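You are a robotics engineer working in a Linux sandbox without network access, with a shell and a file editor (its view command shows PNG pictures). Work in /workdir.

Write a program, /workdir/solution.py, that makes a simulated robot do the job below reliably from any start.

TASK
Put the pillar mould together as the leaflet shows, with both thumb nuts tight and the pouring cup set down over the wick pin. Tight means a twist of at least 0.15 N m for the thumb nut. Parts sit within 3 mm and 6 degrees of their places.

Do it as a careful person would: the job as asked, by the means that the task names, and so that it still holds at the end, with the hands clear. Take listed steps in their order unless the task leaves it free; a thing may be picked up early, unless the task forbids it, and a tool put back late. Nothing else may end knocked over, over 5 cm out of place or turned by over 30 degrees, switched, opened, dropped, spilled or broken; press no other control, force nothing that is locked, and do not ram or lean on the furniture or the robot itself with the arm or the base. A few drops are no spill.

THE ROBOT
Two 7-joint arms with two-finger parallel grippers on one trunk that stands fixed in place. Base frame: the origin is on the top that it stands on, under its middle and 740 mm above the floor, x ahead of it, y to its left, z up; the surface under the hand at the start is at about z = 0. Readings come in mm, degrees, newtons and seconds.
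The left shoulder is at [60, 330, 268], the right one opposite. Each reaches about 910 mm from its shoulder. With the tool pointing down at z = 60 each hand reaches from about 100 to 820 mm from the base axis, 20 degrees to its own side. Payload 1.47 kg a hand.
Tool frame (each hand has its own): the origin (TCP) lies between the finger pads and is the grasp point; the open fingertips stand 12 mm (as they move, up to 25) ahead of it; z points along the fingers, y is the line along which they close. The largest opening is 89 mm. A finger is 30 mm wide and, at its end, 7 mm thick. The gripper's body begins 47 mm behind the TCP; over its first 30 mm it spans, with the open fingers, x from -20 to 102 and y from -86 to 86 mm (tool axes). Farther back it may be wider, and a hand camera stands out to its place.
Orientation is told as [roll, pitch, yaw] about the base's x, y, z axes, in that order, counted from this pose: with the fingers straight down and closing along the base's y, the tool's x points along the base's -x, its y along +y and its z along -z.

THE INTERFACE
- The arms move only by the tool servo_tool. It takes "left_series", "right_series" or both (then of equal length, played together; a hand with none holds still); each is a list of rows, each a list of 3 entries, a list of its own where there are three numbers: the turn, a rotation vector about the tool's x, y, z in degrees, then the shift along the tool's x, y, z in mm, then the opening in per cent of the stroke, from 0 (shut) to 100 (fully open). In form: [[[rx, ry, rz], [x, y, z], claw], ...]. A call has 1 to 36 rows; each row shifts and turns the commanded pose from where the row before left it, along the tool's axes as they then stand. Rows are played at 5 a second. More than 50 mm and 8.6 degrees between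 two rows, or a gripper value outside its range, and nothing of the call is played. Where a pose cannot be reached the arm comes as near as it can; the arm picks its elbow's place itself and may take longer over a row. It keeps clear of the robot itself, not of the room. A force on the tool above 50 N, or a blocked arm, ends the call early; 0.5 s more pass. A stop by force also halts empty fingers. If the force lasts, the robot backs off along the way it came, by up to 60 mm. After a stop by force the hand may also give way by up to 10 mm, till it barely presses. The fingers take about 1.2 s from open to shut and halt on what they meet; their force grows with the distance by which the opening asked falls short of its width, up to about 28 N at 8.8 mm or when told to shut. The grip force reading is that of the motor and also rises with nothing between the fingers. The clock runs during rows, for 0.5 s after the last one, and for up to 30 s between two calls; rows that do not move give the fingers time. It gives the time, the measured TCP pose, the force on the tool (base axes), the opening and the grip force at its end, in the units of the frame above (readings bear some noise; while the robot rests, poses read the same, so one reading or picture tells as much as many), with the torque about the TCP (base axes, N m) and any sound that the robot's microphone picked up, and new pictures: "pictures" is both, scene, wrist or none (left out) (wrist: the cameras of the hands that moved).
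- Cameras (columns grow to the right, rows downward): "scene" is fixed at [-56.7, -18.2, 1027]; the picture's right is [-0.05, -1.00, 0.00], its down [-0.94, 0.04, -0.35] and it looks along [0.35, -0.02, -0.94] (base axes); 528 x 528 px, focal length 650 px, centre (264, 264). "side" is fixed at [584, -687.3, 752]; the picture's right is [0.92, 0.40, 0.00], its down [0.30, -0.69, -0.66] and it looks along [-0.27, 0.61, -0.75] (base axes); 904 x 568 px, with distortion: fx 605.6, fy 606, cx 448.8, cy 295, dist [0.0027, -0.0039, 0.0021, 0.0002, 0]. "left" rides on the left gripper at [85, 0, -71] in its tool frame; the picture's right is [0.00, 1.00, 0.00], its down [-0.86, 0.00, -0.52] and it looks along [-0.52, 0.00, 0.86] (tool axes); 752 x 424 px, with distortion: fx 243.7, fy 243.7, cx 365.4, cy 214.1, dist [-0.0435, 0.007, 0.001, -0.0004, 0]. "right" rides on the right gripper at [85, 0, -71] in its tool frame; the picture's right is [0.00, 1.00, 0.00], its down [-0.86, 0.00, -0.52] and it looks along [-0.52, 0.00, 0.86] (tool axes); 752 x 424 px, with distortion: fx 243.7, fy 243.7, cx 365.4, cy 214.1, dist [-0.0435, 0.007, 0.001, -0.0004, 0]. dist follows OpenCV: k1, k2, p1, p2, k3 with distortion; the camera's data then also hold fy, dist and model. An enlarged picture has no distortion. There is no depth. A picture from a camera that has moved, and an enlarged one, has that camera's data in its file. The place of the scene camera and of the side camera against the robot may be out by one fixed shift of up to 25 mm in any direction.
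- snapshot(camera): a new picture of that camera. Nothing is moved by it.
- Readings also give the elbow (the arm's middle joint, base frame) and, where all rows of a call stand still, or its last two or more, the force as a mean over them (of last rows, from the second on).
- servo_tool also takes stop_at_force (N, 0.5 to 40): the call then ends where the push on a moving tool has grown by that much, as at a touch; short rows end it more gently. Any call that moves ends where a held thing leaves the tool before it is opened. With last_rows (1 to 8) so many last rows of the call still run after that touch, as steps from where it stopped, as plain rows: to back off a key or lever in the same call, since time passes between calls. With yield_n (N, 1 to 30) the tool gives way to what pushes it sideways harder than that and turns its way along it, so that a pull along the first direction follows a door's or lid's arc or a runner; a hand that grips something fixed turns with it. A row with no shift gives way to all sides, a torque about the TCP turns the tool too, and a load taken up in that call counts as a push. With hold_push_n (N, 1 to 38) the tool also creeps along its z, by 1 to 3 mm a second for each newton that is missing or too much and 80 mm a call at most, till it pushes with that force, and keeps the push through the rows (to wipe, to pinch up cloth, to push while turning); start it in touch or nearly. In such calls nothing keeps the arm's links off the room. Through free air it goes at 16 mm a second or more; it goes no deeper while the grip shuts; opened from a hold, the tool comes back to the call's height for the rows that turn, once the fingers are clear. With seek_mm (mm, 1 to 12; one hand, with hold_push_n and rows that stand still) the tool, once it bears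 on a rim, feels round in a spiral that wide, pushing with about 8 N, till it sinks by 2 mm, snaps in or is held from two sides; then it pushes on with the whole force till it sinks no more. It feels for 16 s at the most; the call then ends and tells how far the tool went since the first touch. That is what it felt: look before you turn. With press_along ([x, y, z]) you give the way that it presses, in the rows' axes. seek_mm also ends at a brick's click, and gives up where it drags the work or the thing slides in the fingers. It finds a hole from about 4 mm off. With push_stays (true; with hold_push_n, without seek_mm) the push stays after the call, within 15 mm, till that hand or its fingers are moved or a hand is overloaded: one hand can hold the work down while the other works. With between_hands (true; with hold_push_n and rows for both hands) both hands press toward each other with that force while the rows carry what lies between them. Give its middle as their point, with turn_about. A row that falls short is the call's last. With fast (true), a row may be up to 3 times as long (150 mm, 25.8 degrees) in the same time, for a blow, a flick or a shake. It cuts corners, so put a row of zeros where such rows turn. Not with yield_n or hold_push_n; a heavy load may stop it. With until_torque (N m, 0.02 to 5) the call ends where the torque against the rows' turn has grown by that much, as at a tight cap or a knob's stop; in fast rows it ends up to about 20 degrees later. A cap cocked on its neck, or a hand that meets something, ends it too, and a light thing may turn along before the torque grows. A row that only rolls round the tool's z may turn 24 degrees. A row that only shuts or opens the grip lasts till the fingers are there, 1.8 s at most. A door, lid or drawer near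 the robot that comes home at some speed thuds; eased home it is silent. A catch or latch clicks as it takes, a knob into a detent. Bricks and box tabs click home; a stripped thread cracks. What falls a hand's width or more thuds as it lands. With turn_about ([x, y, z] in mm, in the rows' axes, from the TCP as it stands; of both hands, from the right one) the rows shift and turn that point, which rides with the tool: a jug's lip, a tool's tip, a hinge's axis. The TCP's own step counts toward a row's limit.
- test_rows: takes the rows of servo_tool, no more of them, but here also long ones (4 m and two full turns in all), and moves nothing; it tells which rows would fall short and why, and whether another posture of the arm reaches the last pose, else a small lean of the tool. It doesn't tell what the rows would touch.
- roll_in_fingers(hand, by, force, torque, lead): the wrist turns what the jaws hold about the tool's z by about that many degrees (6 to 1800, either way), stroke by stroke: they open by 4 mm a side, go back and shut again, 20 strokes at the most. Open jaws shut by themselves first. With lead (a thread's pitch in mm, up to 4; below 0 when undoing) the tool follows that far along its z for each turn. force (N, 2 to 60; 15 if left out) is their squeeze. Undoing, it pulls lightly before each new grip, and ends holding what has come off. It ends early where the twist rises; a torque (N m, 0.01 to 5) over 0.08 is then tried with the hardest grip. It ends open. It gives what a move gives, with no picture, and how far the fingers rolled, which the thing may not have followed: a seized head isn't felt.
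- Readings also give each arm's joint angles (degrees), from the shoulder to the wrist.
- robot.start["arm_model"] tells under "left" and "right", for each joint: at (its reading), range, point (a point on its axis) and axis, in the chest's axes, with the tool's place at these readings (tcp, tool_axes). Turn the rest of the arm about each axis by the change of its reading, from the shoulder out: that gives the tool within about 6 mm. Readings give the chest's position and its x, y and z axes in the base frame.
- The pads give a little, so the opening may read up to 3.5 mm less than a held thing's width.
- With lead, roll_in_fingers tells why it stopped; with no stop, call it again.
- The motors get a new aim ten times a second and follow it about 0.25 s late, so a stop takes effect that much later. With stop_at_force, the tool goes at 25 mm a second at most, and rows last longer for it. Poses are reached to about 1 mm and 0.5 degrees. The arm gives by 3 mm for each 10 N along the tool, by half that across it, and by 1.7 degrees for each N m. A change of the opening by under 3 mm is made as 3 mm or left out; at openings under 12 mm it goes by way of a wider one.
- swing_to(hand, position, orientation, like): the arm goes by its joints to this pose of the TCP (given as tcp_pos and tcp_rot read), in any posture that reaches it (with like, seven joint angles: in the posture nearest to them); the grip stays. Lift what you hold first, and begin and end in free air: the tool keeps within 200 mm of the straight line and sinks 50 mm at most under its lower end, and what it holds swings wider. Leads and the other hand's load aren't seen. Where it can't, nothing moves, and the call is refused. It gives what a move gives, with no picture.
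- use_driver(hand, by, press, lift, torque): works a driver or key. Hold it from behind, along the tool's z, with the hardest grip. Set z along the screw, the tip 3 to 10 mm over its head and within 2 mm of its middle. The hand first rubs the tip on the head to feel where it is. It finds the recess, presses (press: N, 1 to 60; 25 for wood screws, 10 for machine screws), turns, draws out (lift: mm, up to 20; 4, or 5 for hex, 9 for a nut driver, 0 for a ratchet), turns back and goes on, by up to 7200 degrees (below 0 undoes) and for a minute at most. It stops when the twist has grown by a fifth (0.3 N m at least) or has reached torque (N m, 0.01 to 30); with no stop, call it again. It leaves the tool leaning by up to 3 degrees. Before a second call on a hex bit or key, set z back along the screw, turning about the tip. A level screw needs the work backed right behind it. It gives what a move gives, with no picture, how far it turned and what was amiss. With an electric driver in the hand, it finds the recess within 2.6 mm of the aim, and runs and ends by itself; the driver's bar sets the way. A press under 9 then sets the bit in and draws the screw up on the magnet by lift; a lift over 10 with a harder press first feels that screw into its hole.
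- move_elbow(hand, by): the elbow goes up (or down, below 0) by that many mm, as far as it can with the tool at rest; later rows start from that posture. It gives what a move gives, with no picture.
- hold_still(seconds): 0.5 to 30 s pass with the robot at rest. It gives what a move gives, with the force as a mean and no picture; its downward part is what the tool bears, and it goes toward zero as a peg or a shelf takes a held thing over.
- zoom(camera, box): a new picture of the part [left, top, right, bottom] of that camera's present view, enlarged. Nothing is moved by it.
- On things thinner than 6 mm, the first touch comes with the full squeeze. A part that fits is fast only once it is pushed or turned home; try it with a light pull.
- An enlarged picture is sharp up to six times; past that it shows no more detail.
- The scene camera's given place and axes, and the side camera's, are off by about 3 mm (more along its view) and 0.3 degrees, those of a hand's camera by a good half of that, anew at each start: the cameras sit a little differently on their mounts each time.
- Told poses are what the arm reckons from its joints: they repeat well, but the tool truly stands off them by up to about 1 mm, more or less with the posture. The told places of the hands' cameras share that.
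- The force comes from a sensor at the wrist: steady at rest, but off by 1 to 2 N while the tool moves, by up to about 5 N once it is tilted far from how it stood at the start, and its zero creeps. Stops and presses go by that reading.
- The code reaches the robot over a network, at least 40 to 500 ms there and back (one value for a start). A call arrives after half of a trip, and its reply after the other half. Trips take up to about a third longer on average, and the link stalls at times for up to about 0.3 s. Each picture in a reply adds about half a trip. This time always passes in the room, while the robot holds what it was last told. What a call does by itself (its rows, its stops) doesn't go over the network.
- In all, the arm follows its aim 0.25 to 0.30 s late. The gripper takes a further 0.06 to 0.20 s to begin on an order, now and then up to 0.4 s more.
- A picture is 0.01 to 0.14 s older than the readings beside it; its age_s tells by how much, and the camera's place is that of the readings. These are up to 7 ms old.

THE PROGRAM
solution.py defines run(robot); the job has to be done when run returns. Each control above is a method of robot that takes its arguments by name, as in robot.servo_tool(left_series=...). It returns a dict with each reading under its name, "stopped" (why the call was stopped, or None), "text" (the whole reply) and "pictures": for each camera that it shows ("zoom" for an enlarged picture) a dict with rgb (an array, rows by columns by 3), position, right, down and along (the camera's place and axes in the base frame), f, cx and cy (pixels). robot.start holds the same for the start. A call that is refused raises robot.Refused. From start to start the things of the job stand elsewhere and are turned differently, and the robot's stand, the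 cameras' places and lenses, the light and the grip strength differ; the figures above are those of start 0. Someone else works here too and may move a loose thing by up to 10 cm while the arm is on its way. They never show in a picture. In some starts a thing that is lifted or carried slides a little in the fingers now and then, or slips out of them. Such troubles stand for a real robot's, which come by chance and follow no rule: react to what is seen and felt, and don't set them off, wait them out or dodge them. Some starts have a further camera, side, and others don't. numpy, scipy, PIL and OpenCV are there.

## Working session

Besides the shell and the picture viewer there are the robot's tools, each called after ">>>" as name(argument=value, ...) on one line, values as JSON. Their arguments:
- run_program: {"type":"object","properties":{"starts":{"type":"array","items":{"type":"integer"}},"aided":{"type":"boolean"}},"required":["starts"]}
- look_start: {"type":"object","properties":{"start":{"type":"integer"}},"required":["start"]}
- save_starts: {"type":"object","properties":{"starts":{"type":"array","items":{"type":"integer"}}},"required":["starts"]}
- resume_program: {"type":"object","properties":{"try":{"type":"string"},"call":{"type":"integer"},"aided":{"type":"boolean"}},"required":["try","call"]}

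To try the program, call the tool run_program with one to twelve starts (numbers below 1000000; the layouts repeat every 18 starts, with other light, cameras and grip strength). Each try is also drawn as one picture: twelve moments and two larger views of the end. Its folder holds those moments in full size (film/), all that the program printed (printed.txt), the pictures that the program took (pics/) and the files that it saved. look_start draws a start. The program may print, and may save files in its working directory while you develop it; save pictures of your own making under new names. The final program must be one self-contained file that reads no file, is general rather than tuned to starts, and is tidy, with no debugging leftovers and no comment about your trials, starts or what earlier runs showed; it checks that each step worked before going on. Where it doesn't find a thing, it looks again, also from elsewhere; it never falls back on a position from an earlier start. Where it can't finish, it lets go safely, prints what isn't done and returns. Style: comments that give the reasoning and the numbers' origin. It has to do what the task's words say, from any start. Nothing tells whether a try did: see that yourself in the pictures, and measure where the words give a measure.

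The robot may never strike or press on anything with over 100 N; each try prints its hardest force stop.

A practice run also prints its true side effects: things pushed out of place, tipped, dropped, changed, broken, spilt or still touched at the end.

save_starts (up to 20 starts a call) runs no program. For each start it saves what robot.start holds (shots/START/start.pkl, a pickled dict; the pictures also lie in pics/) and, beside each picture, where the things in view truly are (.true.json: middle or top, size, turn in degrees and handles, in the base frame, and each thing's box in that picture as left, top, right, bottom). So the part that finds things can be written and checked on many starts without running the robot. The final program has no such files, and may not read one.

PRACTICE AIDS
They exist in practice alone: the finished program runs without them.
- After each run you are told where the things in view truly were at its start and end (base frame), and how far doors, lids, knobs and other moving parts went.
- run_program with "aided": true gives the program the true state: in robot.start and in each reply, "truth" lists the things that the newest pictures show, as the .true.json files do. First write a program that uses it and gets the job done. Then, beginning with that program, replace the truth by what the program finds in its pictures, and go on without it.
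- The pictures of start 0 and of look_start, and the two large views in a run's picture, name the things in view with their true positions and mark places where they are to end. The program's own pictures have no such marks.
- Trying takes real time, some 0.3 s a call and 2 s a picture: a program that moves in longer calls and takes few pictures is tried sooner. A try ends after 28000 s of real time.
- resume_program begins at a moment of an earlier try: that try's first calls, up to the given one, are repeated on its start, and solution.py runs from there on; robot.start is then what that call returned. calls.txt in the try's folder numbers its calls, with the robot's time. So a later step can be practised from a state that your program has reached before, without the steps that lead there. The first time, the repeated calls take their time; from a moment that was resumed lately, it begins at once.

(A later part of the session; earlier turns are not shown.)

```bash
cd /workdir; cat src/30_vision.py
```

```text
# ----------------------------------------------------------------------------------------
# Vision
# ----------------------------------------------------------------------------------------

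class Camera:
    """fix is the camera's true pose in the frame of its told pose; calibration finds it."""

    def __init__(self, name):
        self.name, self.fix = name, np.eye(4)


def told_pose(picture):
    return from_axes(*(picture[key] for key in ("position", "right", "down", "along")))


class View:
    """One picture with its camera; for a hand camera also the tool's pose and opening."""

    def __init__(self, picture, camera, tool=None, width=None, gain=None):
        self.camera, self.told, self.tool, self.width = camera, told_pose(picture), tool, width
        self.focal = np.array([picture["f"], picture.get("fy", picture["f"])])
        self.centre = np.array([picture["cx"], picture["cy"]]) - 0.5  # array indices
        self.dist = np.array(picture.get("dist", np.zeros(5)), float)
        rgb = picture["rgb"].astype(np.float32)
        self.size = np.array(rgb.shape[1::-1])
        self.gain = grey_balance(rgb) if gain is None else gain
        self.rgb = rgb * self.gain
        self._layers = {}

    @property
    def pose(self):
        return self.told @ self.camera.fix

    @property
    def eye(self):
        return place(self.pose)

    def project(self, points):
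        """Pixels of points; those behind the lens or far outside it land off the picture."""
        local = apply(inverse(self.pose), points)
        depth = np.maximum(local[..., 2], 1e-3)
        x, y = local[..., 0] / depth, local[..., 1] / depth
        k1, k2, p1, p2, k3 = self.dist
        r2 = np.minimum(x * x + y * y, 6.0)
        scale = 1 + r2 * (k1 + r2 * (k2 + r2 * k3))
        bent = np.stack([x * scale + 2 * p1 * x * y + p2 * (r2 + 2 * x * x),
                         y * scale + 2 * p2 * x * y + p1 * (r2 + 2 * y * y)], -1)
        return np.where(r2[..., None] < 6.0, bent * self.focal + self.centre, -1e4)

    def rays(self, pixels):
        flat = (np.asarray(pixels, float).reshape(-1, 1, 2) - self.centre) / self.focal
        flat = cv2.undistortPoints(flat, np.eye(3), self.dist).reshape(-1, 2)
        return unit(np.c_[flat, np.ones(len(flat))]) @ self.pose[:3, :3].T

    def on_level(self, pixels, z):
        """Where the rays through the pixels meet the level plane at height z."""
        rays = self.rays(pixels)
        return self.eye + rays * ((z - self.eye[2]) / np.minimum(rays[:, 2], -1e-3))[:, None]

    def pixels_per_mm(self, point):
        return self.focal[0] / max(apply(inverse(self.pose), point)[2], 20.0)

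    def in_frame(self, pixels, margin=3):
        return np.all((pixels >= margin) & (pixels < self.size - margin), axis=-1)

    def behind_gripper(self, points):
        """Which points this camera's own fingers or palm hide."""
        if self.tool is None:
            return np.zeros(len(points), bool)
        to_tool = inverse(self.tool)
        eye = apply(to_tool, self.eye)
        ways = apply(to_tool, points) - eye
        boxes = gripper_boxes(self.width)[:-3] + [[-1, -0.3, -1], [1, 0.3, 1]]
        cuts = (boxes[:, :, None, :] - eye) / np.where(abs(ways) < 1e-9, 1e-9, ways)
        enter, leave = cuts.min(1).max(-1), cuts.max(1).min(-1)
        return np.any((enter < leave) & (enter < 1) & (leave > 0), axis=0)

    def layer(self, colour, blur):
        """The share (0..1) of a colour in each pixel; for None, the shades themselves."""
        if (colour, blur) not in self._layers:
            if colour is None:
                image = np.sqrt(self.rgb + 10)  # evens out edges in light and in shadow
            else:
                image = colour_share(cv2.GaussianBlur(self.rgb, (0, 0), 0.8), colour)
            self._layers[colour, blur] = cv2.GaussianBlur(image, (0, 0), blur)
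        return self._layers[colour, blur]


def grey_balance(rgb):
    """Gains that take out the colour cast: board, table and walls are mostly grey."""
    pixels = rgb[::4, ::4].reshape(-1, 3)
    top, low = pixels.max(1), pixels.min(1)
    grey = pixels[(top > 45) & (top < 250) & (top - low < 0.25 * top)]
    if len(grey) < 200:
        return np.ones(3, np.float32)
    return 1 / np.median(grey / grey.mean(1, keepdims=True), axis=0)


def colour_share(rgb, colour):
    """Chroma over brightness, so that shadow hardly matters; 0.5 is the border.

    The parts reach about twice the border's value. The pink wall, the blue-grey camera
    pole and the wooden stand (against yellow) stay at about half of it.
    """
    r, g, b = np.moveaxis(rgb / (rgb.sum(-1, keepdims=True) + 25), -1, 0)
    strength = {"pink": lambda: np.minimum(r - g, 2.2 * (b - g)) / 0.09,
                "blue": lambda: np.minimum(b - r, 2.5 * (g - r)) / 0.14,
                "yellow": lambda: np.minimum(g - b, r - b) / 0.14}[colour]()
    return np.clip(strength - 0.5, 0, 1).astype(np.float32)


def crosses(part, points, directions, steps):
    """Whether the lines from points along directions, tried at steps, enter the part."""
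    to_part = inverse(part.pose)
    start, way = apply(to_part, points), directions @ to_part[:3, :3].T
    near = np.linalg.norm(np.cross(part.shape.middle - start, way), axis=1) < part.shape.radius
    hit = np.zeros(len(points), bool)
    tried = start[near, None] + steps[:, None] * way[near, None]
    hit[near] = part.shape.contains(tried).any(1)
    return hit


SIGHT_STEPS = np.r_[0.3, 0.6, 1, 1.5, 2.2, 3, 4, 5.5, np.arange(7, 200, 2.0)]


def visible_edges(part, view, others):
    """Edge samples of a part that the view shows: points and tangents, in the base frame."""
    samples = part.shape.edges_from(apply(inverse(part.pose), view.eye))
    points, tangents = apply(part.pose, samples[:, :3]), samples[:, 3:] @ part.pose[:3, :3].T
    keep = view.in_frame(view.project(points)) & ~view.behind_gripper(points)
    for blocker in (part, *others):
        index = np.flatnonzero(keep)
        keep[index] = ~crosses(blocker, points[index], unit(view.eye - points[index]), SIGHT_STEPS)
    return points[keep], tangents[keep]


class Edges:
    """The visible edge samples of a part in a view, each with the picture's edges near it.

    With by_colour only the silhouette counts, and only where the part's colour ends the
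    right way round: that finds the part from far off. Without, any change of shade does.
    """

    PEAKS = 4

    def __init__(self, part, view, others, reach, by_colour):
        self.view = view
        points, tangents = visible_edges(part, view, others)
        sight = unit(view.eye - points)
        across = unit(np.cross(tangents, sight))
        if by_colour:
            steps = np.r_[-SIGHT_STEPS[:50], 0, SIGHT_STEPS[:50]]
            inner, outer = (crosses(part, points + s * across, sight, steps) for s in (-0.7, 0.7))
            across *= np.where(inner, 1, -1)[:, None]
            keep = inner != outer
            for other in others:
                if other.shape.colour == part.shape.colour:  # no border shows against it
                    keep &= ~crosses(other, points + 3 * across, -sight, SIGHT_STEPS)
            points, tangents, across = points[keep], tangents[keep], across[keep]
        self.local = apply(inverse(part.pose), points)
        pixels = view.project(points)
        along = unit(view.project(points + 0.1 * tangents) - pixels)
        self.normals = along[:, ::-1] * [1, -1]
        self.normals *= np.sign(((view.project(points + across) - pixels) * self.normals)
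                                .sum(1, keepdims=True))
        self.scale = view.pixels_per_mm(part.middle)
        self.peaks = self.strength = np.zeros((len(points), self.PEAKS))
        if len(points):
            self._search(pixels, along, max(reach * self.scale, 3.0),
                         part.shape.colour if by_colour else None)

    def _search(self, pixels, along, reach, colour):
        step = max(0.5, reach / 24)
        offsets = step * np.arange(-round(reach / step) - 2, round(reach / step) + 3)
        image = self.view.layer(colour, max(0.7, round(step)))
        profile = 0
        for slide in (-1.5, 0, 1.5):  # a mean along the edge quiets the grain
            at = (pixels + slide * along)[:, None] + offsets[:, None] * self.normals[:, None]
            profile = profile + cv2.remap(image, at.astype(np.float32), None, cv2.INTER_CUBIC,
                                          borderMode=cv2.BORDER_REPLICATE) / 3
        change = profile[:, :-2] - profile[:, 2:]
        # Scaled so that a clear edge gives about 1 and grain about 0.1.
        slope = np.maximum(change, 0) / 0.15 if colour else np.linalg.norm(change, axis=2) / 0.6
        before, here, after = slope[:, :-2], slope[:, 1:-1], slope[:, 2:]
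        strength = here * ((here > before) & (here >= after) & (here > 0.2))
        exact = offsets[2:-2] + step * (before - after) / (2 * np.minimum(
            before - 2 * here + after, -1e-6))
        best = np.argsort(-strength, axis=1)[:, :self.PEAKS]
        self.strength = np.minimum(np.take_along_axis(strength, best, 1), 2.0)
        found = np.where(self.strength > 0, np.take_along_axis(exact, best, 1), 0)
        self.peaks = (pixels * self.normals).sum(1, keepdims=True) + found

    def levels(self, pose):
        """The samples' places along their normals, in pixels, with the part at pose."""
        return (self.view.project(apply(pose, self.local)) * self.normals).sum(1)

    def match(self, levels, tolerance):
        """Each sample's distance to the edge that suits it best, and the trust in it."""
        sigma = max(tolerance * self.scale, 0.7)
        gaps = self.peaks - levels[:, None]
        trust = np.sqrt(self.strength) * np.exp(-0.5 * (gaps / sigma) ** 2)
        best = trust.argmax(1)[:, None]
        return (np.take_along_axis(gaps, best, 1)[:, 0],
                np.take_along_axis(trust, best, 1)[:, 0] / sigma ** 2)

    def hits(self, pose):
        near = abs(self.peaks - self.levels(pose)[:, None]) < max(0.35 * self.scale, 1.0)
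        return np.any(near & (self.strength > 0), axis=1)


# How far a pose may stray from the first guess: three shifts (mm), three turns (degrees).
FREE = (10, 10, 10, 20, 20, 20)
RESTING = (10, 10, 1.5, 0.3, 0.3, 10)
LEVEL = (10, 10, 0.01, 0.01, 0.01, 10)
MOUNT_SPREAD = (2.5, 2.5, 3.5, 0.25, 0.25, 0.25)  # the stated error of a hand camera's pose


def nudge(step):
    return shift(step[:3]) @ turn(step[3:])


def fit(part, views, spread, reach, others=(), frame=None, calibrate=None):
    """Move the part until its edges lie on those of the pictures.

    It moves in the axes of frame (by default the base's, about the part's middle), held
    back by spread. reach is how far off the guess may be. calibrate names a camera whose
    mounting error is found along with it. Returns the part and the share of its visible
    edges that the pictures bear out.
    """
    frame = shift(part.middle) if frame is None else frame
    start, first_fix = inverse(frame) @ part.pose, calibrate and calibrate.fix
    prior = 1 / np.square(np.r_[spread, MOUNT_SPREAD if calibrate else []])
    state = np.zeros(len(prior))

    def pose_for(values):
        if calibrate:
            calibrate.fix = first_fix @ nudge(values[6:])
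        return frame @ nudge(values[:6]) @ start

    coarse = [reach / 2 ** k for k in range(6) if reach / 2 ** k > 1.1]
    stages = [(stage, bool(part.shape.colour)) for stage in coarse]
    stages += [(stage, False) for stage in (1.8, 1.0, 0.7) if stage <= reach]
    for stage, by_colour in stages:
        moved = Part(part.shape, pose_for(state))
        found = [Edges(moved, view, others, stage, by_colour) for view in views]
        found = [edges for edges in found if len(edges.local)]
        if not found:
            return Part(part.shape, pose_for(0 * state)), 0.0

        def levels(values):
            pose = pose_for(values)
            return np.concatenate([edges.levels(pose) for edges in found])

        jacobian = np.column_stack([(levels(state + 0.01 * e) - levels(state - 0.01 * e)) / 0.02
                                    for e in np.eye(len(state))])
        for tolerance in stage * np.geomspace(0.6, 0.2, 6):
            pose = pose_for(state)
            gaps, trust = np.hstack([edges.match(edges.levels(pose), tolerance) for edges in found])
            weighted = jacobian.T * trust * 0.25  # neighbouring samples share their errors
            state = state + np.linalg.solve(weighted @ jacobian + np.diag(prior),
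                                            weighted @ gaps - prior * state)
    pose = pose_for(state)
    hits = np.concatenate([edges.hits(pose) for edges in found])
    return Part(part.shape, pose), hits.sum() / max(len(hits), 25)


def levelled(part):
    """The part turned by the least angle that lays it squarely on a level top."""
    up = part.pose[2, :3]
    if part.shape.is_round and abs(up[2]) < 0.7:
        square = up * (1, 1, 0)
    else:
        square = up * (abs(up) == abs(up).max())
    return part.moved(about(part.middle, least_turn(part.pose[:3, :3] @ square, Z)))


def refit(part, views, reach, others=()):
    """Fit a part that most likely rests squarely, but may lean on something."""
    if part.shape is PIN and part.tilt < 10:  # it stands in a hole, and can only lean
        return fit(part, views, (1.5, 1.5, 0.3, 1.2, 1.2, 0.1), min(reach, 4), others,
                   frame=shift(place(part.pose)))
    rested, share = levelled(part), 0.0
    if alike(rested.pose, part.pose, math.inf, 20):
        rested, share = fit(rested, views, RESTING, reach, others)
    if share > 0.85 or part.shape is PIN and len(views) < 2:  # one view leaves a rod's tilt open
        return rested, share
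    tilted, tilted_share = fit(part, views, FREE, reach, others)
    return (tilted, tilted_share) if tilted_share > share + 0.08 else (rested, share)


def slid_along(pin, views, others):
    """The pin slid along itself to where most of it shows, since its sides cannot tell that;
    and whether its sides end there. Those of a long rim, which may pass for it, go on."""
    def evidence(guess, way):
        guess = guess.moved(shift(way * guess.axis))
        return sum((Edges(guess, view, others, 0.7, False).hits(guess.pose) - 0.5).sum()
                   for view in views)

    pin = pin.moved(shift(max(range(-36, 37, 3), key=lambda way: evidence(pin, way)) * pin.axis))
    # 40 mm of both sides make 32 samples in each view.
    return pin, evidence(pin, 0) - max(evidence(pin, 40), evidence(pin, -40)) > 6 * len(views)


def new_colour(view, colour, known):
    """The pixels of a colour that no known part accounts for."""
    mask = (view.layer(colour, 0.7) > 0.5).astype(np.uint8)
    mask = cv2.morphologyEx(mask, cv2.MORPH_CLOSE, np.ones((3, 3), np.uint8))
    for part in known:
        wooden = part.shape in (STAND, BAR)  # wood may pass for yellow
        if part.shape.colour == colour or wooden and colour == "yellow":
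            mask[cv2.dilate(silhouette(part, view, 1), np.ones((7, 7), np.uint8)) > 0] = 0
    return mask


def blobs(view, colour, z, known):
    """Patches of a colour that are no known part: their middles at height z and sizes in mm^2."""
    _, _, stats, centres = cv2.connectedComponentsWithStats(new_colour(view, colour, known))
    result = []
    for area, centre in zip(stats[1:, cv2.CC_STAT_AREA], centres[1:]):
        if area >= 20:
            point = view.on_level(centre, z)[0]
            slant = unit(point - view.eye) @ view.pose[:3, 2]
            if not view.behind_gripper(point[None])[0]:
                result.append((point, area * slant / view.pixels_per_mm(point) ** 2))
    return result


def silhouette(part, view, shrink):
    """The part's outline filled in, in a picture that is shrink times smaller."""
    gap = 2 * round(1.2 * view.pixels_per_mm(part.middle) / shrink) + 1  # between skin points
    pixels = np.round((view.project(part.skin) + 0.5) / shrink - 0.5).astype(int)
    size = np.round(view.size / shrink).astype(int)
    pixels = pixels[np.all((pixels >= 0) & (pixels < size), axis=1)]
    mask = np.zeros(size[::-1], np.uint8)
    mask[pixels[:, 1], pixels[:, 0]] = 1
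    return cv2.morphologyEx(mask, cv2.MORPH_CLOSE, np.ones((max(gap, 3),) * 2, np.uint8))


def colour_match(part, view, search):
    """How well the part's silhouette covers a patch of its colour and ends where that ends.

    Returns the best match (1 is perfect) within search mm, and the part slid there.
    """
    shrink = max(1.0, round(2.0 * view.pixels_per_mm(part.middle) * 2) / 2)
    body = silhouette(part, view, shrink)
    if body.sum() < 10:
        return 0.0, part
    fringe = cv2.dilate(body, np.ones((5, 5), np.uint8))
    x, y, w, h = cv2.boundingRect(fringe)
    fringe = fringe - body
    template = (body / body.sum() - 0.7 * fringe / max(fringe.sum(), 1))[y:y + h, x:x + w]
    pad = round(search * view.pixels_per_mm(part.middle) / shrink)
    share = cv2.resize(view.layer(part.shape.colour, 0.7), body.shape[::-1],
                       interpolation=cv2.INTER_AREA)
    window = np.pad(share, pad)[y:y + h + 2 * pad, x:x + w + 2 * pad]
    scores = cv2.matchTemplate(window, template.astype(np.float32), cv2.TM_CCORR)
    _, best, _, spot = cv2.minMaxLoc(scores)
    middle = part.middle
    moved = view.on_level(view.project(middle) + shrink * (np.array(spot) - pad), middle[2])[0]
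    return best, part.moved(shift(moved - middle))


def pose_by_colour(shape, views, xy, support, others=()):
    """Find how a coloured part lies near xy, trying each way in which it can rest.

    support(xy) is the height of the top there. Returns the part and a score up to 1,
    which favours the upright pose a little, as the likeliest.
    """
    guesses = []
    for index, rest in enumerate(shape.rests):
        spins = shape.is_round and abs(rest[2, 2]) > 0.99
        ranked = []
        for yaw in [0] if spins else range(0, 360, 15):
            part = resting(shape, turn(Z, yaw) @ rest, xy, support(xy))
            _, part = colour_match(part, views[0], 45)
            _, part = colour_match(part, views[0], 8)
            ranked.append((np.mean([colour_match(part, view, 8)[0] for view in views]), part))
        ranked.sort(key=lambda guess: -guess[0])
        # A half turned end for end looks much the same, so keep the runner-up as well.
        unlike = [guess for guess in ranked
                  if not alike(guess[1].pose, ranked[0][1].pose, math.inf, 100)]
        guesses += ranked[:1] + unlike[:1]
    guesses.sort(key=lambda guess: -guess[0])
    results = []
    for match, part in guesses[:6]:
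        if match > guesses[0][0] - 0.2:
            part, share = refit(part, views, 8, others)
            match = np.mean([colour_match(part, view, 0)[0] for view in views])
            results.append((part, (share + match) / 2 + 0.03 * (part.tilt < 5)))
    return max(results, key=lambda result: result[1])


def poses_by_edges(part, view, area, count=3, grid=2.0):
    """Likely places within area (x0, y0, x1, y1) for a part that rests as it does over the origin.

    The picture is mapped onto the level at which the part has most edges, and these are
    slid and turned over it. Edge directions are doubled, so light and dark may swap.
    """
    samples = part.shape.edges_from(apply(inverse(part.pose), (0, 0, 1e4)))
    points, tangents = apply(part.pose, samples[:, :3]), samples[:, 3:] @ part.pose[:3, :3].T
    top = max(points[:, 2], key=lambda z: (abs(points[:, 2] - z) < 0.5).sum() + z / 99)
    on_top = abs(points[:, 2] - top) < 0.5
    points, tangents = points[on_top] @ (1, 1j, 0), tangents[on_top] @ (1, 1j, 0)
    plane = np.stack(np.meshgrid(np.arange(area[0], area[2], grid),
                                 np.arange(area[1], area[3], grid), top), -1)[:, :, 0]
    pixels = view.project(plane)
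    image = cv2.remap(view.layer(None, 0.7).mean(2), pixels.astype(np.float32), None,
                      cv2.INTER_LINEAR, borderMode=cv2.BORDER_REPLICATE)
    slope = (cv2.Sobel(image, -1, 1, 0) + 1j * cv2.Sobel(image, -1, 0, 1)) / 8
    field = slope ** 2 / (abs(slope) ** 2 + 0.15 ** 2) * view.in_frame(pixels)
    half = math.ceil(part.shape.radius / grid)
    found = []
    for yaw in range(0, 180, 2):
        spin = np.exp(1j * math.radians(yaw))
        cells = np.round(points * spin / grid) + half * (1 + 1j)
        template = np.zeros((2 * half + 1, 2 * half + 1), complex)
        np.add.at(template, (cells.imag.astype(int), cells.real.astype(int)),
                  -(tangents * spin) ** 2 / len(cells))
        scores = sum(cv2.filter2D(take(field).astype(np.float32), -1,
                                  take(template).astype(np.float32),
                                  borderType=cv2.BORDER_CONSTANT) for take in (np.real, np.imag))
        _, score, _, (column, row) = cv2.minMaxLoc(scores)
        found.append((score, part.moved(shift(plane[row, column, :2], 0) @ turn(Z, yaw))))
    result = []
    for score, guess in sorted(found, key=lambda item: -item[0]):
        if all(math.dist(guess.middle, other.middle) > 15 for _, other in result):
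            result.append((score, guess))
    return result[:count]


def straight_edges(view, known, scale):
    """The straight edges of a picture that no known part accounts for, as pairs of pixels."""
    claimed = np.zeros(view.size[::-1], np.uint8)
    for part in known:
        points, tangents = visible_edges(part, view, [p for p in known if p is not part])
        strokes = view.project(np.stack([points - 1.5 * tangents, points + 1.5 * tangents], 1))
        cv2.polylines(claimed, strokes.round().astype(np.int32), False, 1, round(2.5 * scale))
    shades = np.clip(30 * view.layer(None, 0.7).mean(2) - 150, 0, 255).astype(np.uint8)
    lines = cv2.createLineSegmentDetector().detect(shades)[0]
    lines = np.zeros((0, 2, 2)) if lines is None else lines.reshape(-1, 2, 2)
    along = np.linspace(lines[:, 0], lines[:, 1], 9, axis=1).clip(0, view.size - 1).astype(int)
    return lines[claimed[along[..., 1], along[..., 0]].mean(1) < 0.7]


class Signs:
    """What several views show of a part that is not known yet: its colour, or else new edges."""

    FAR, HIDDEN = 6.0, 3.0  # mm: the most that a miss counts, and where a known part is in view

    def __init__(self, colour, views, known, centre):
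        self.views, self.lines, self.distances = views, [], []
        for view in views:
            scale = view.pixels_per_mm(centre)
            shown = np.zeros(view.size[::-1], np.uint8)
            if colour:
                shown[:] = new_colour(view, colour, known)
            else:
                self.lines.append(straight_edges(view, known, scale))
                cv2.polylines(shown, self.lines[-1].round().astype(np.int32), False, 1)
            limit = np.pad(np.full(shown[1:-1, 1:-1].shape, self.FAR), 1,
                           constant_values=self.HIDDEN)
            for part in known:
                limit[silhouette(part, view, 1) > 0] = self.HIDDEN
            self.distances.append(np.minimum(
                cv2.distanceTransform(1 - shown, cv2.DIST_L2, 3) / scale, limit))

    def miss(self, points):
        """How far points are from any sign, on average over the views."""
        total = 0
        for view, distance in zip(self.views, self.distances):
            pixels = view.project(points).clip(0, view.size - 1).round().astype(int)
            total = total + distance[pixels[..., 1], pixels[..., 0]]
        return total / len(self.views)

    def lines_in_space(self, centre):
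        """The ends of the long edges: each end is tried at all heights along its line of sight."""
        found = []
        for view, lines in zip(self.views, self.lines):
            lengths = np.linalg.norm(lines[:, 0] - lines[:, 1], axis=1) / view.pixels_per_mm(centre)
            for line in lines[np.argsort(-lengths)][:min(25, (lengths > 15).sum())]:
                ends = np.array([view.on_level(line, z) for z in np.arange(0, 160, 2.5)])
                starts, stops = np.broadcast_arrays(ends[:, None, 0], ends[None, :, 1])
                tried = np.linspace(starts, stops, 8, axis=2).reshape(-1, 8, 3)
                miss = self.miss(tried).mean(1) + abs(tried[:, 0, 2] - tried[:, -1, 2]) / 200
                found.append((miss.min(), tried[miss.argmin(), [0, -1]]))
        return [ends for miss, ends in found if miss < 1.8]


def search(shape, views, bench, centre, radius):
    """Likely poses of a part that may lie any way at all within radius of centre.

    Random poses are hung on points that have the part's colour in all views, or laid along
    new straight edges. The best of them are then shaken, less and less, toward the signs.
    """
    random, count = np.random.default_rng(0), 20000
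    signs = Signs(shape.colour, views, bench.parts(), centre)
    samples = shape.edges[:, :3] if shape is PLATE else shape.skin
    if shape.colour:
        points = random.uniform((-radius, -radius, 0), (radius, radius, 150), (400000, 3))
        points[:, :2] += centre[:2]
        anchors = random.choice(points[np.argsort(signs.miss(points))[:100]], count)
        ways, hooks = random.normal(size=(count, 3)), samples
    else:
        lines = [line for line in signs.lines_in_space(centre)
                 if bench.may_hold_a_part(line.mean(0)) and not all(map(bench.on_rim, line))]
        if not lines:
            return []
        lines = random.choice(lines, count)
        anchors, ways = lines.mean(1), lines[:, 1] - lines[:, 0]
        hooks = samples if shape is PIN else samples[abs(shape.edges[:, 3]) > 0.999]
    across = unit(np.cross(ways, random.normal(size=(count, 3))))
    turns = np.stack([unit(ways), across, np.cross(unit(ways), across)], 2)
    turns = np.roll(turns, -1 * (shape is PIN), axis=2)  # the pin's length is along its z
    middles = anchors + np.einsum("nij,nj->ni", turns, shape.middle - random.choice(hooks, count))
    samples = random.choice(samples, 70) - shape.middle

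    def misfit(middles, turns):
        return signs.miss(middles[..., None, :] + samples @ turns.swapaxes(-1, -2)).mean(-1)

    best = np.argsort(misfit(middles, turns))[:200]
    for size in np.geomspace(6, 0.6, 14):
        steps = size * random.normal(size=(2, 12, 200, 3))
        steps[:, 0] = 0
        shaken = Rotation.from_rotvec(steps[1].reshape(-1, 3) / shape.radius).as_matrix()
        middles, turns = middles[best] + steps[0], shaken.reshape(12, -1, 3, 3) @ turns[best]
        misfits = misfit(middles, turns)
        best = (misfits.argmin(0), np.arange(200))
    guesses = []
    for index in np.argsort(misfits[best]):
        guess = Part(shape, from_axes(middles[best][index], *turns[best][index].T)
                     @ shift(-shape.middle))
        # Poses that the part's symmetry makes the same count once.
        if all(cKDTree(other.skin).query(guess.skin[::7])[0].mean() > 2 for other in guesses):
            guesses.append(guess)
        if len(guesses) == 8:
            break
    return guesses


def enlarge(robot, view, points, margin):
    """Have the camera of a view enlarge the points, with margin mm around them."""
    points = np.reshape(points, (-1, 3))
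    pixels = np.clip(view.project(points), 0, view.size)
    low, high = pixels.min(0), pixels.max(0)
    size = high - low + 2 * margin * view.pixels_per_mm(points.mean(0))
    size = view.size * np.clip((size / view.size).max(), 1 / 6, 1)  # sharp up to six times
    corner = np.clip((low + high - size) / 2, 0, view.size - size)
    box = [int(value) for value in (*corner, *(corner + size))]
    return robot.zoom(camera=view.camera.name, box=box)["pictures"]["zoom"]
```

```bash
cd /workdir; sed -n 40,85p src/50_bench.py; cat L; cat D; cat dbg.py | head -120
```

```text
def grasps_from_above(shape):
    """The grasps with which an upright part can be put into the mould."""
    if shape is HALF:
        # By the narrow end, set back so that the 30 mm pads miss the other half.
        return [Grasp((0, 17, 58), s * X, -Z, 50) for s in (1, -1)]
    if shape is COLLAR:
        # Off its middle, since the palm comes down as far as the wick pin's top.
        return [Grasp((x, 0, z), s * Y, -Z, 56, cost) for x in (31, -31) for s in (1, -1)
                for z, cost in ((-4, 0), (1, 2), (3.5, 7))]
    if shape is PLATE:
        return [Grasp((0, 0, z), s * Y, -Z, 46, cost) for s in (1, -1)
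                for z, cost in ((1, 0), (3.5, 5))]
    height, width = {NUT: (2.5, 25.4), CUP: (16, 46), PIN: (PIN_LENGTH - 34, 4)}[shape]
    return [Grasp((0, 0, height), spin[:3, 1], -Z, width) for spin in around(30)]


def holds(part):
    """Where the pads may close on a part: the point, the closing direction, the width and
    how far the fingertips may go past the point, the firmest hold first."""
    shape = part.shape
    if shape is HALF:
        return [(*hold, (16, 9, 4, -1)) for hold in [((0, 11, 62), X, 50), ((0, 11, 20), X, 56),
                                                     ((17, 11, 60), Y, 22), ((-17, 11, 60), Y, 22)]]
    if not shape.is_round:  # by its long sides, or by its faces if it stands on edge
        side = shape.high[1]
        return [hold for x in (0, 30, -30, 55, -55) for hold in [
            ((x, 0, 4), Y, 2 * side, (3, 0.5)),
            ((x, side - 8, 4), Z, 8, (8,)), ((x, 8 - side, 4), Z, 8, (8,))]]
    level = unit(np.cross(part.pose[2, :3], Z)) if 5 < part.tilt < 175 else X
    if shape is PIN:
        return [((0, 0, z), level, 4, (15, 6, 0)) for z in (107, 120, 90, 70, 35)]
    height, width, depths = {NUT: (9.5, 25.4, (7, 4, 1.5)), CUP: (22, 46, (14, 8, 3))}[shape]
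    return [((0, 0, height), spin[:3, :3] @ level, width, depths) for spin in around(15)[:12]] + [
        (shape.middle, Z, shape.high[2], depths)]


def grasps_from_any_side(part):
    """Grasps for standing a part up or fetching it out of a tight place."""
    grasps = []
    for point, closing, width, depths in holds(part):
        slant = abs(part.pose[2, :3] @ closing)
        for angle, s in itertools.product(range(0, 360, 15), (1, -1)):
            approach = turn(closing, angle)[:3, :3] @ (X if abs(closing[2]) > 0.5 else Z)
            lean = angle_between(part.pose[:3, :3] @ approach, -Z)
#!/bin/bash
# L run_start [grep pattern] [cols] : compact log
r=${1%_*}; s=${1#*_}; [ "$r" = "$1" ] && s='*'
d=$(ls -d /workdir/runs/$(printf %03d $r)_start$s | head -1); shift
grep -vE "swing<|move<travel|set_opening<pick.*F\(-?0\.[0-9],-?0\.[0-9],-?0\.[0-9]\).*w(2[12]|6[3-9]|7[0-9]|4[23])" $d/log.txt | grep -E "${1:-.}" | cut -c1-${2:-200}
#!/bin/bash
# D '{"top plate":1}' over_mould stop_after : build with forced drops
cd /workdir; sed -i "s/^DROPS = .*/DROPS = $1/; s/^OVER_MOULD = .*/OVER_MOULD = ${2:-0.5}/; s/^STOP_AFTER = .*/STOP_AFTER = ${3:-99}/" drop.py; ./build.sh dbg drop


# ======== development hooks (not part of the final program) ========
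import time as _time, pickle as _pickle, traceback as _tb, sys as _sys
from PIL import Image as _Image
np.set_printoptions(precision=2, suppress=True, linewidth=200)
_N = {"call": 0, "fit": 0}
_SAVE = []
_TRUTH = {}
_LOG = []
_print = print
def print(*a):
    _LOG.append(" ".join(map(str, a))); _print(*a)
def _log(*a): _LOG.append(" ".join(map(str, a)))
def _v(a, n=1): return "(" + ",".join(f"{x:.{n}f}" for x in a) + ")"
def _desc(p):
    return f"{p.shape.name} {_v(p.middle, 2)} yaw {heading(p.pose[:3,0]):.2f} tilt {p.tilt:.2f}"
def _who():
    f = _sys._getframe(2); names = []
    while f and len(names) < 2:
        if not f.f_code.co_name.startswith(("_", "<", "play", "run", "refit")): names.append(f.f_code.co_name)
        f = f.f_back
    return "<".join(names)
class _Spy:
    def __init__(s, robot): s.r = robot; s.start = robot.start; s.Refused = robot.Refused
    def __getattr__(s, name):
        def call(**kw):
            try: r = getattr(s.r, name)(**kw)
            except s.Refused as e:
                _log(f"   REFUSED {name} {_who()} {_v(kw.get('position', ()),0)} {_v(kw.get('orientation', ()),0)} {_v(kw.get('like', ()),0)} {e}"); raise
            _N["call"] += 1
            if name in ("zoom", "snapshot"):
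                for t in r.get("truth") or []: _TRUTH[t["name"]] = [u for u in r["truth"] if u["name"] == t["name"]]
                return r
            if name == "test_rows":
                _log(f"#{_N['call']} test_rows {r['text'][:300]}"); return r
            for n in ("left", "right"):
                if kw.get("hand") == n or n + "_series" in kw:
                    opt = {k: v for k, v in kw.items() if k not in ("hand", "like", "position", "orientation") and "series" not in k}
                    extra = [l for l in r["text"].split("\n") if not l.startswith(("left_", "right_", "t:", "chest", "left joints", "right joints", "stopped"))]
                    _log(f"#{_N['call']} t{r['t']:.0f} {_who()} {n[0].upper()} {_v(r[n+'_tcp_pos'])} {_v(r[n+'_tcp_rot'])} F{_v(r[n+'_ft_force'])} Tz{r[n+'_torque'][2]} w{r[n+'_width']}"
                          + (f" q{[round(v) for v in r[n+'_joint angles']]}" if name == "swing_to" else "") + "".join(f" {k[:4]}={v}" for k, v in opt.items())
                          + ((" TOUCH" if "as much as was asked" in r["stopped"] else f" STOP {r['stopped'].split('):')[-1][:60]}") if r["stopped"] else "") + (f" {extra}" if extra else ""))
            return r
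        return call
_fit = fit
def fit(part, views, spread, reach, others=(), frame=None, calibrate=None):
    fix0 = [v.camera.fix.copy() for v in views]
    out, share = _fit(part, views, spread, reach, others, frame, calibrate)
    who = _who()
    if "pose_by_colour" not in who:
        _N["fit"] += 1
        d = inverse(frame if frame is not None else shift(part.middle))
        m = d @ out.pose @ inverse(part.pose) @ inverse(d)
        _log(f"   fit{_N['fit']} {who} {_desc(out)} share {share:.2f} moved {_v(place(m))} {_v(rotation_vector(m))}"
              + (f" fix {place(calibrate.fix)} {rotation_vector(calibrate.fix)}" if calibrate else ""))
        _SAVE.append(dict(n=_N["fit"], who=who, shape=part.shape.name, pose=part.pose, out=out.pose, share=share, spread=spread, reach=reach, frame=frame,
                          others=[(o.shape.name, o.pose) for o in others], views=[(v._id, f, v.camera.fix.copy()) for v, f in zip(views, fix0)]))
    return out, share
_pbc = pose_by_colour
def pose_by_colour(shape, views, xy, support, others=()):
    out, score = _pbc(shape, views, xy, support, others)
    _N["fit"] += 1
    _log(f"   fit{_N['fit']} by_colour {np.array(xy)} {_desc(out)} score {score:.2f}")
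    _SAVE.append(dict(n=_N["fit"], who="colour", shape=shape.name, pose=out.pose, out=out.pose, share=score, xy=xy,
                      others=[(o.shape.name, o.pose) for o in others], views=[(v._id, v.camera.fix.copy(), v.camera.fix.copy()) for v in views]))
    return out, score
_search = search
def search(shape, views, bench, centre, radius):
    t = _time.process_time(); out = _search(shape, views, bench, centre, radius); known = bench.parts()
    _N["fit"] += 1
    truth = [(u["centre"], u["yaw"], u["tilt"]) for u in _TRUTH.get(shape.name, [])]
    _log(f"   fit{_N['fit']} SEARCH {shape.name} at {_v(centre,0)} r{radius:.0f} {len(views)} views {len(out)} guesses cpu {_time.process_time()-t:.1f} truth {truth}")
    first = out[0].pose if out else shift(centre)
    _SAVE.append(dict(n=_N["fit"], who="search", shape=shape.name, pose=first, out=first, share=0, centre=centre, radius=radius, truth=truth,
                      others=[(o.shape.name, o.pose) for o in known], views=[(v._id, v.camera.fix.copy(), v.camera.fix.copy()) for v in views]))
    return out
_note = Scout.note
def _note2(self, part):
    n = len(self.bench.loose); _note(self, part)
    _log(f"   {'NOTED' if len(self.bench.loose) > n else 'not noted'} {_who()} {_desc(part)} truth {[(u['centre'], u['yaw'], u['tilt']) for u in _TRUTH.get(part.shape.name, [])]}")
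Scout.note = _note2
_staging = Planner.staging
def _staging2(self, hands, part):
    t = _time.process_time(); plan = _staging(self, hands, part)
    _log(f"   STAGING {_desc(part)} -> " + (f"{plan[0].name} w{plan[1].width} c{plan[1].cost:.1f} {_desc(plan[2])}" if plan else "none") + f" cpu {_time.process_time()-t:.0f}")
    _N["fit"] += 1
    _SAVE.append(dict(n=_N["fit"], who="staging", shape=part.shape.name, pose=part.pose, out=part.pose, views=[], others=[(o.shape.name, o.pose) for o in self.bench.parts(without=part)]))
    return plan
Planner.staging = _staging2
_VIEWS = []
_vinit = View.__init__
def _view_init(self, picture, camera, tool=None, width=None, gain=None):
    _vinit(self, picture, camera, tool, width, gain)
    self._id = len(_VIEWS)
    pic = dict(picture); pic["rgb"] = cv2.imencode(".png", np.ascontiguousarray(picture["rgb"]))[1]
    _VIEWS.append((pic, camera.name, tool, width, self.gain, _N["call"]))
View.__init__ = _view_init
_run = run
def run(robot):
    t = _time.process_time()
    try:
        _run(_Spy(robot))
    except Exception:
        _log(_tb.format_exc()); print("CRASH", _tb.format_exc().strip().split("\n")[-1])
    print("cpu", round(_time.process_time() - t), "pictures", len(_VIEWS), "calls", _N["call"])
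    open("log.txt", "w").write("\n".join(_LOG) + "\n")
    _pickle.dump((_VIEWS, _SAVE), open("fits.pkl", "wb"))
```

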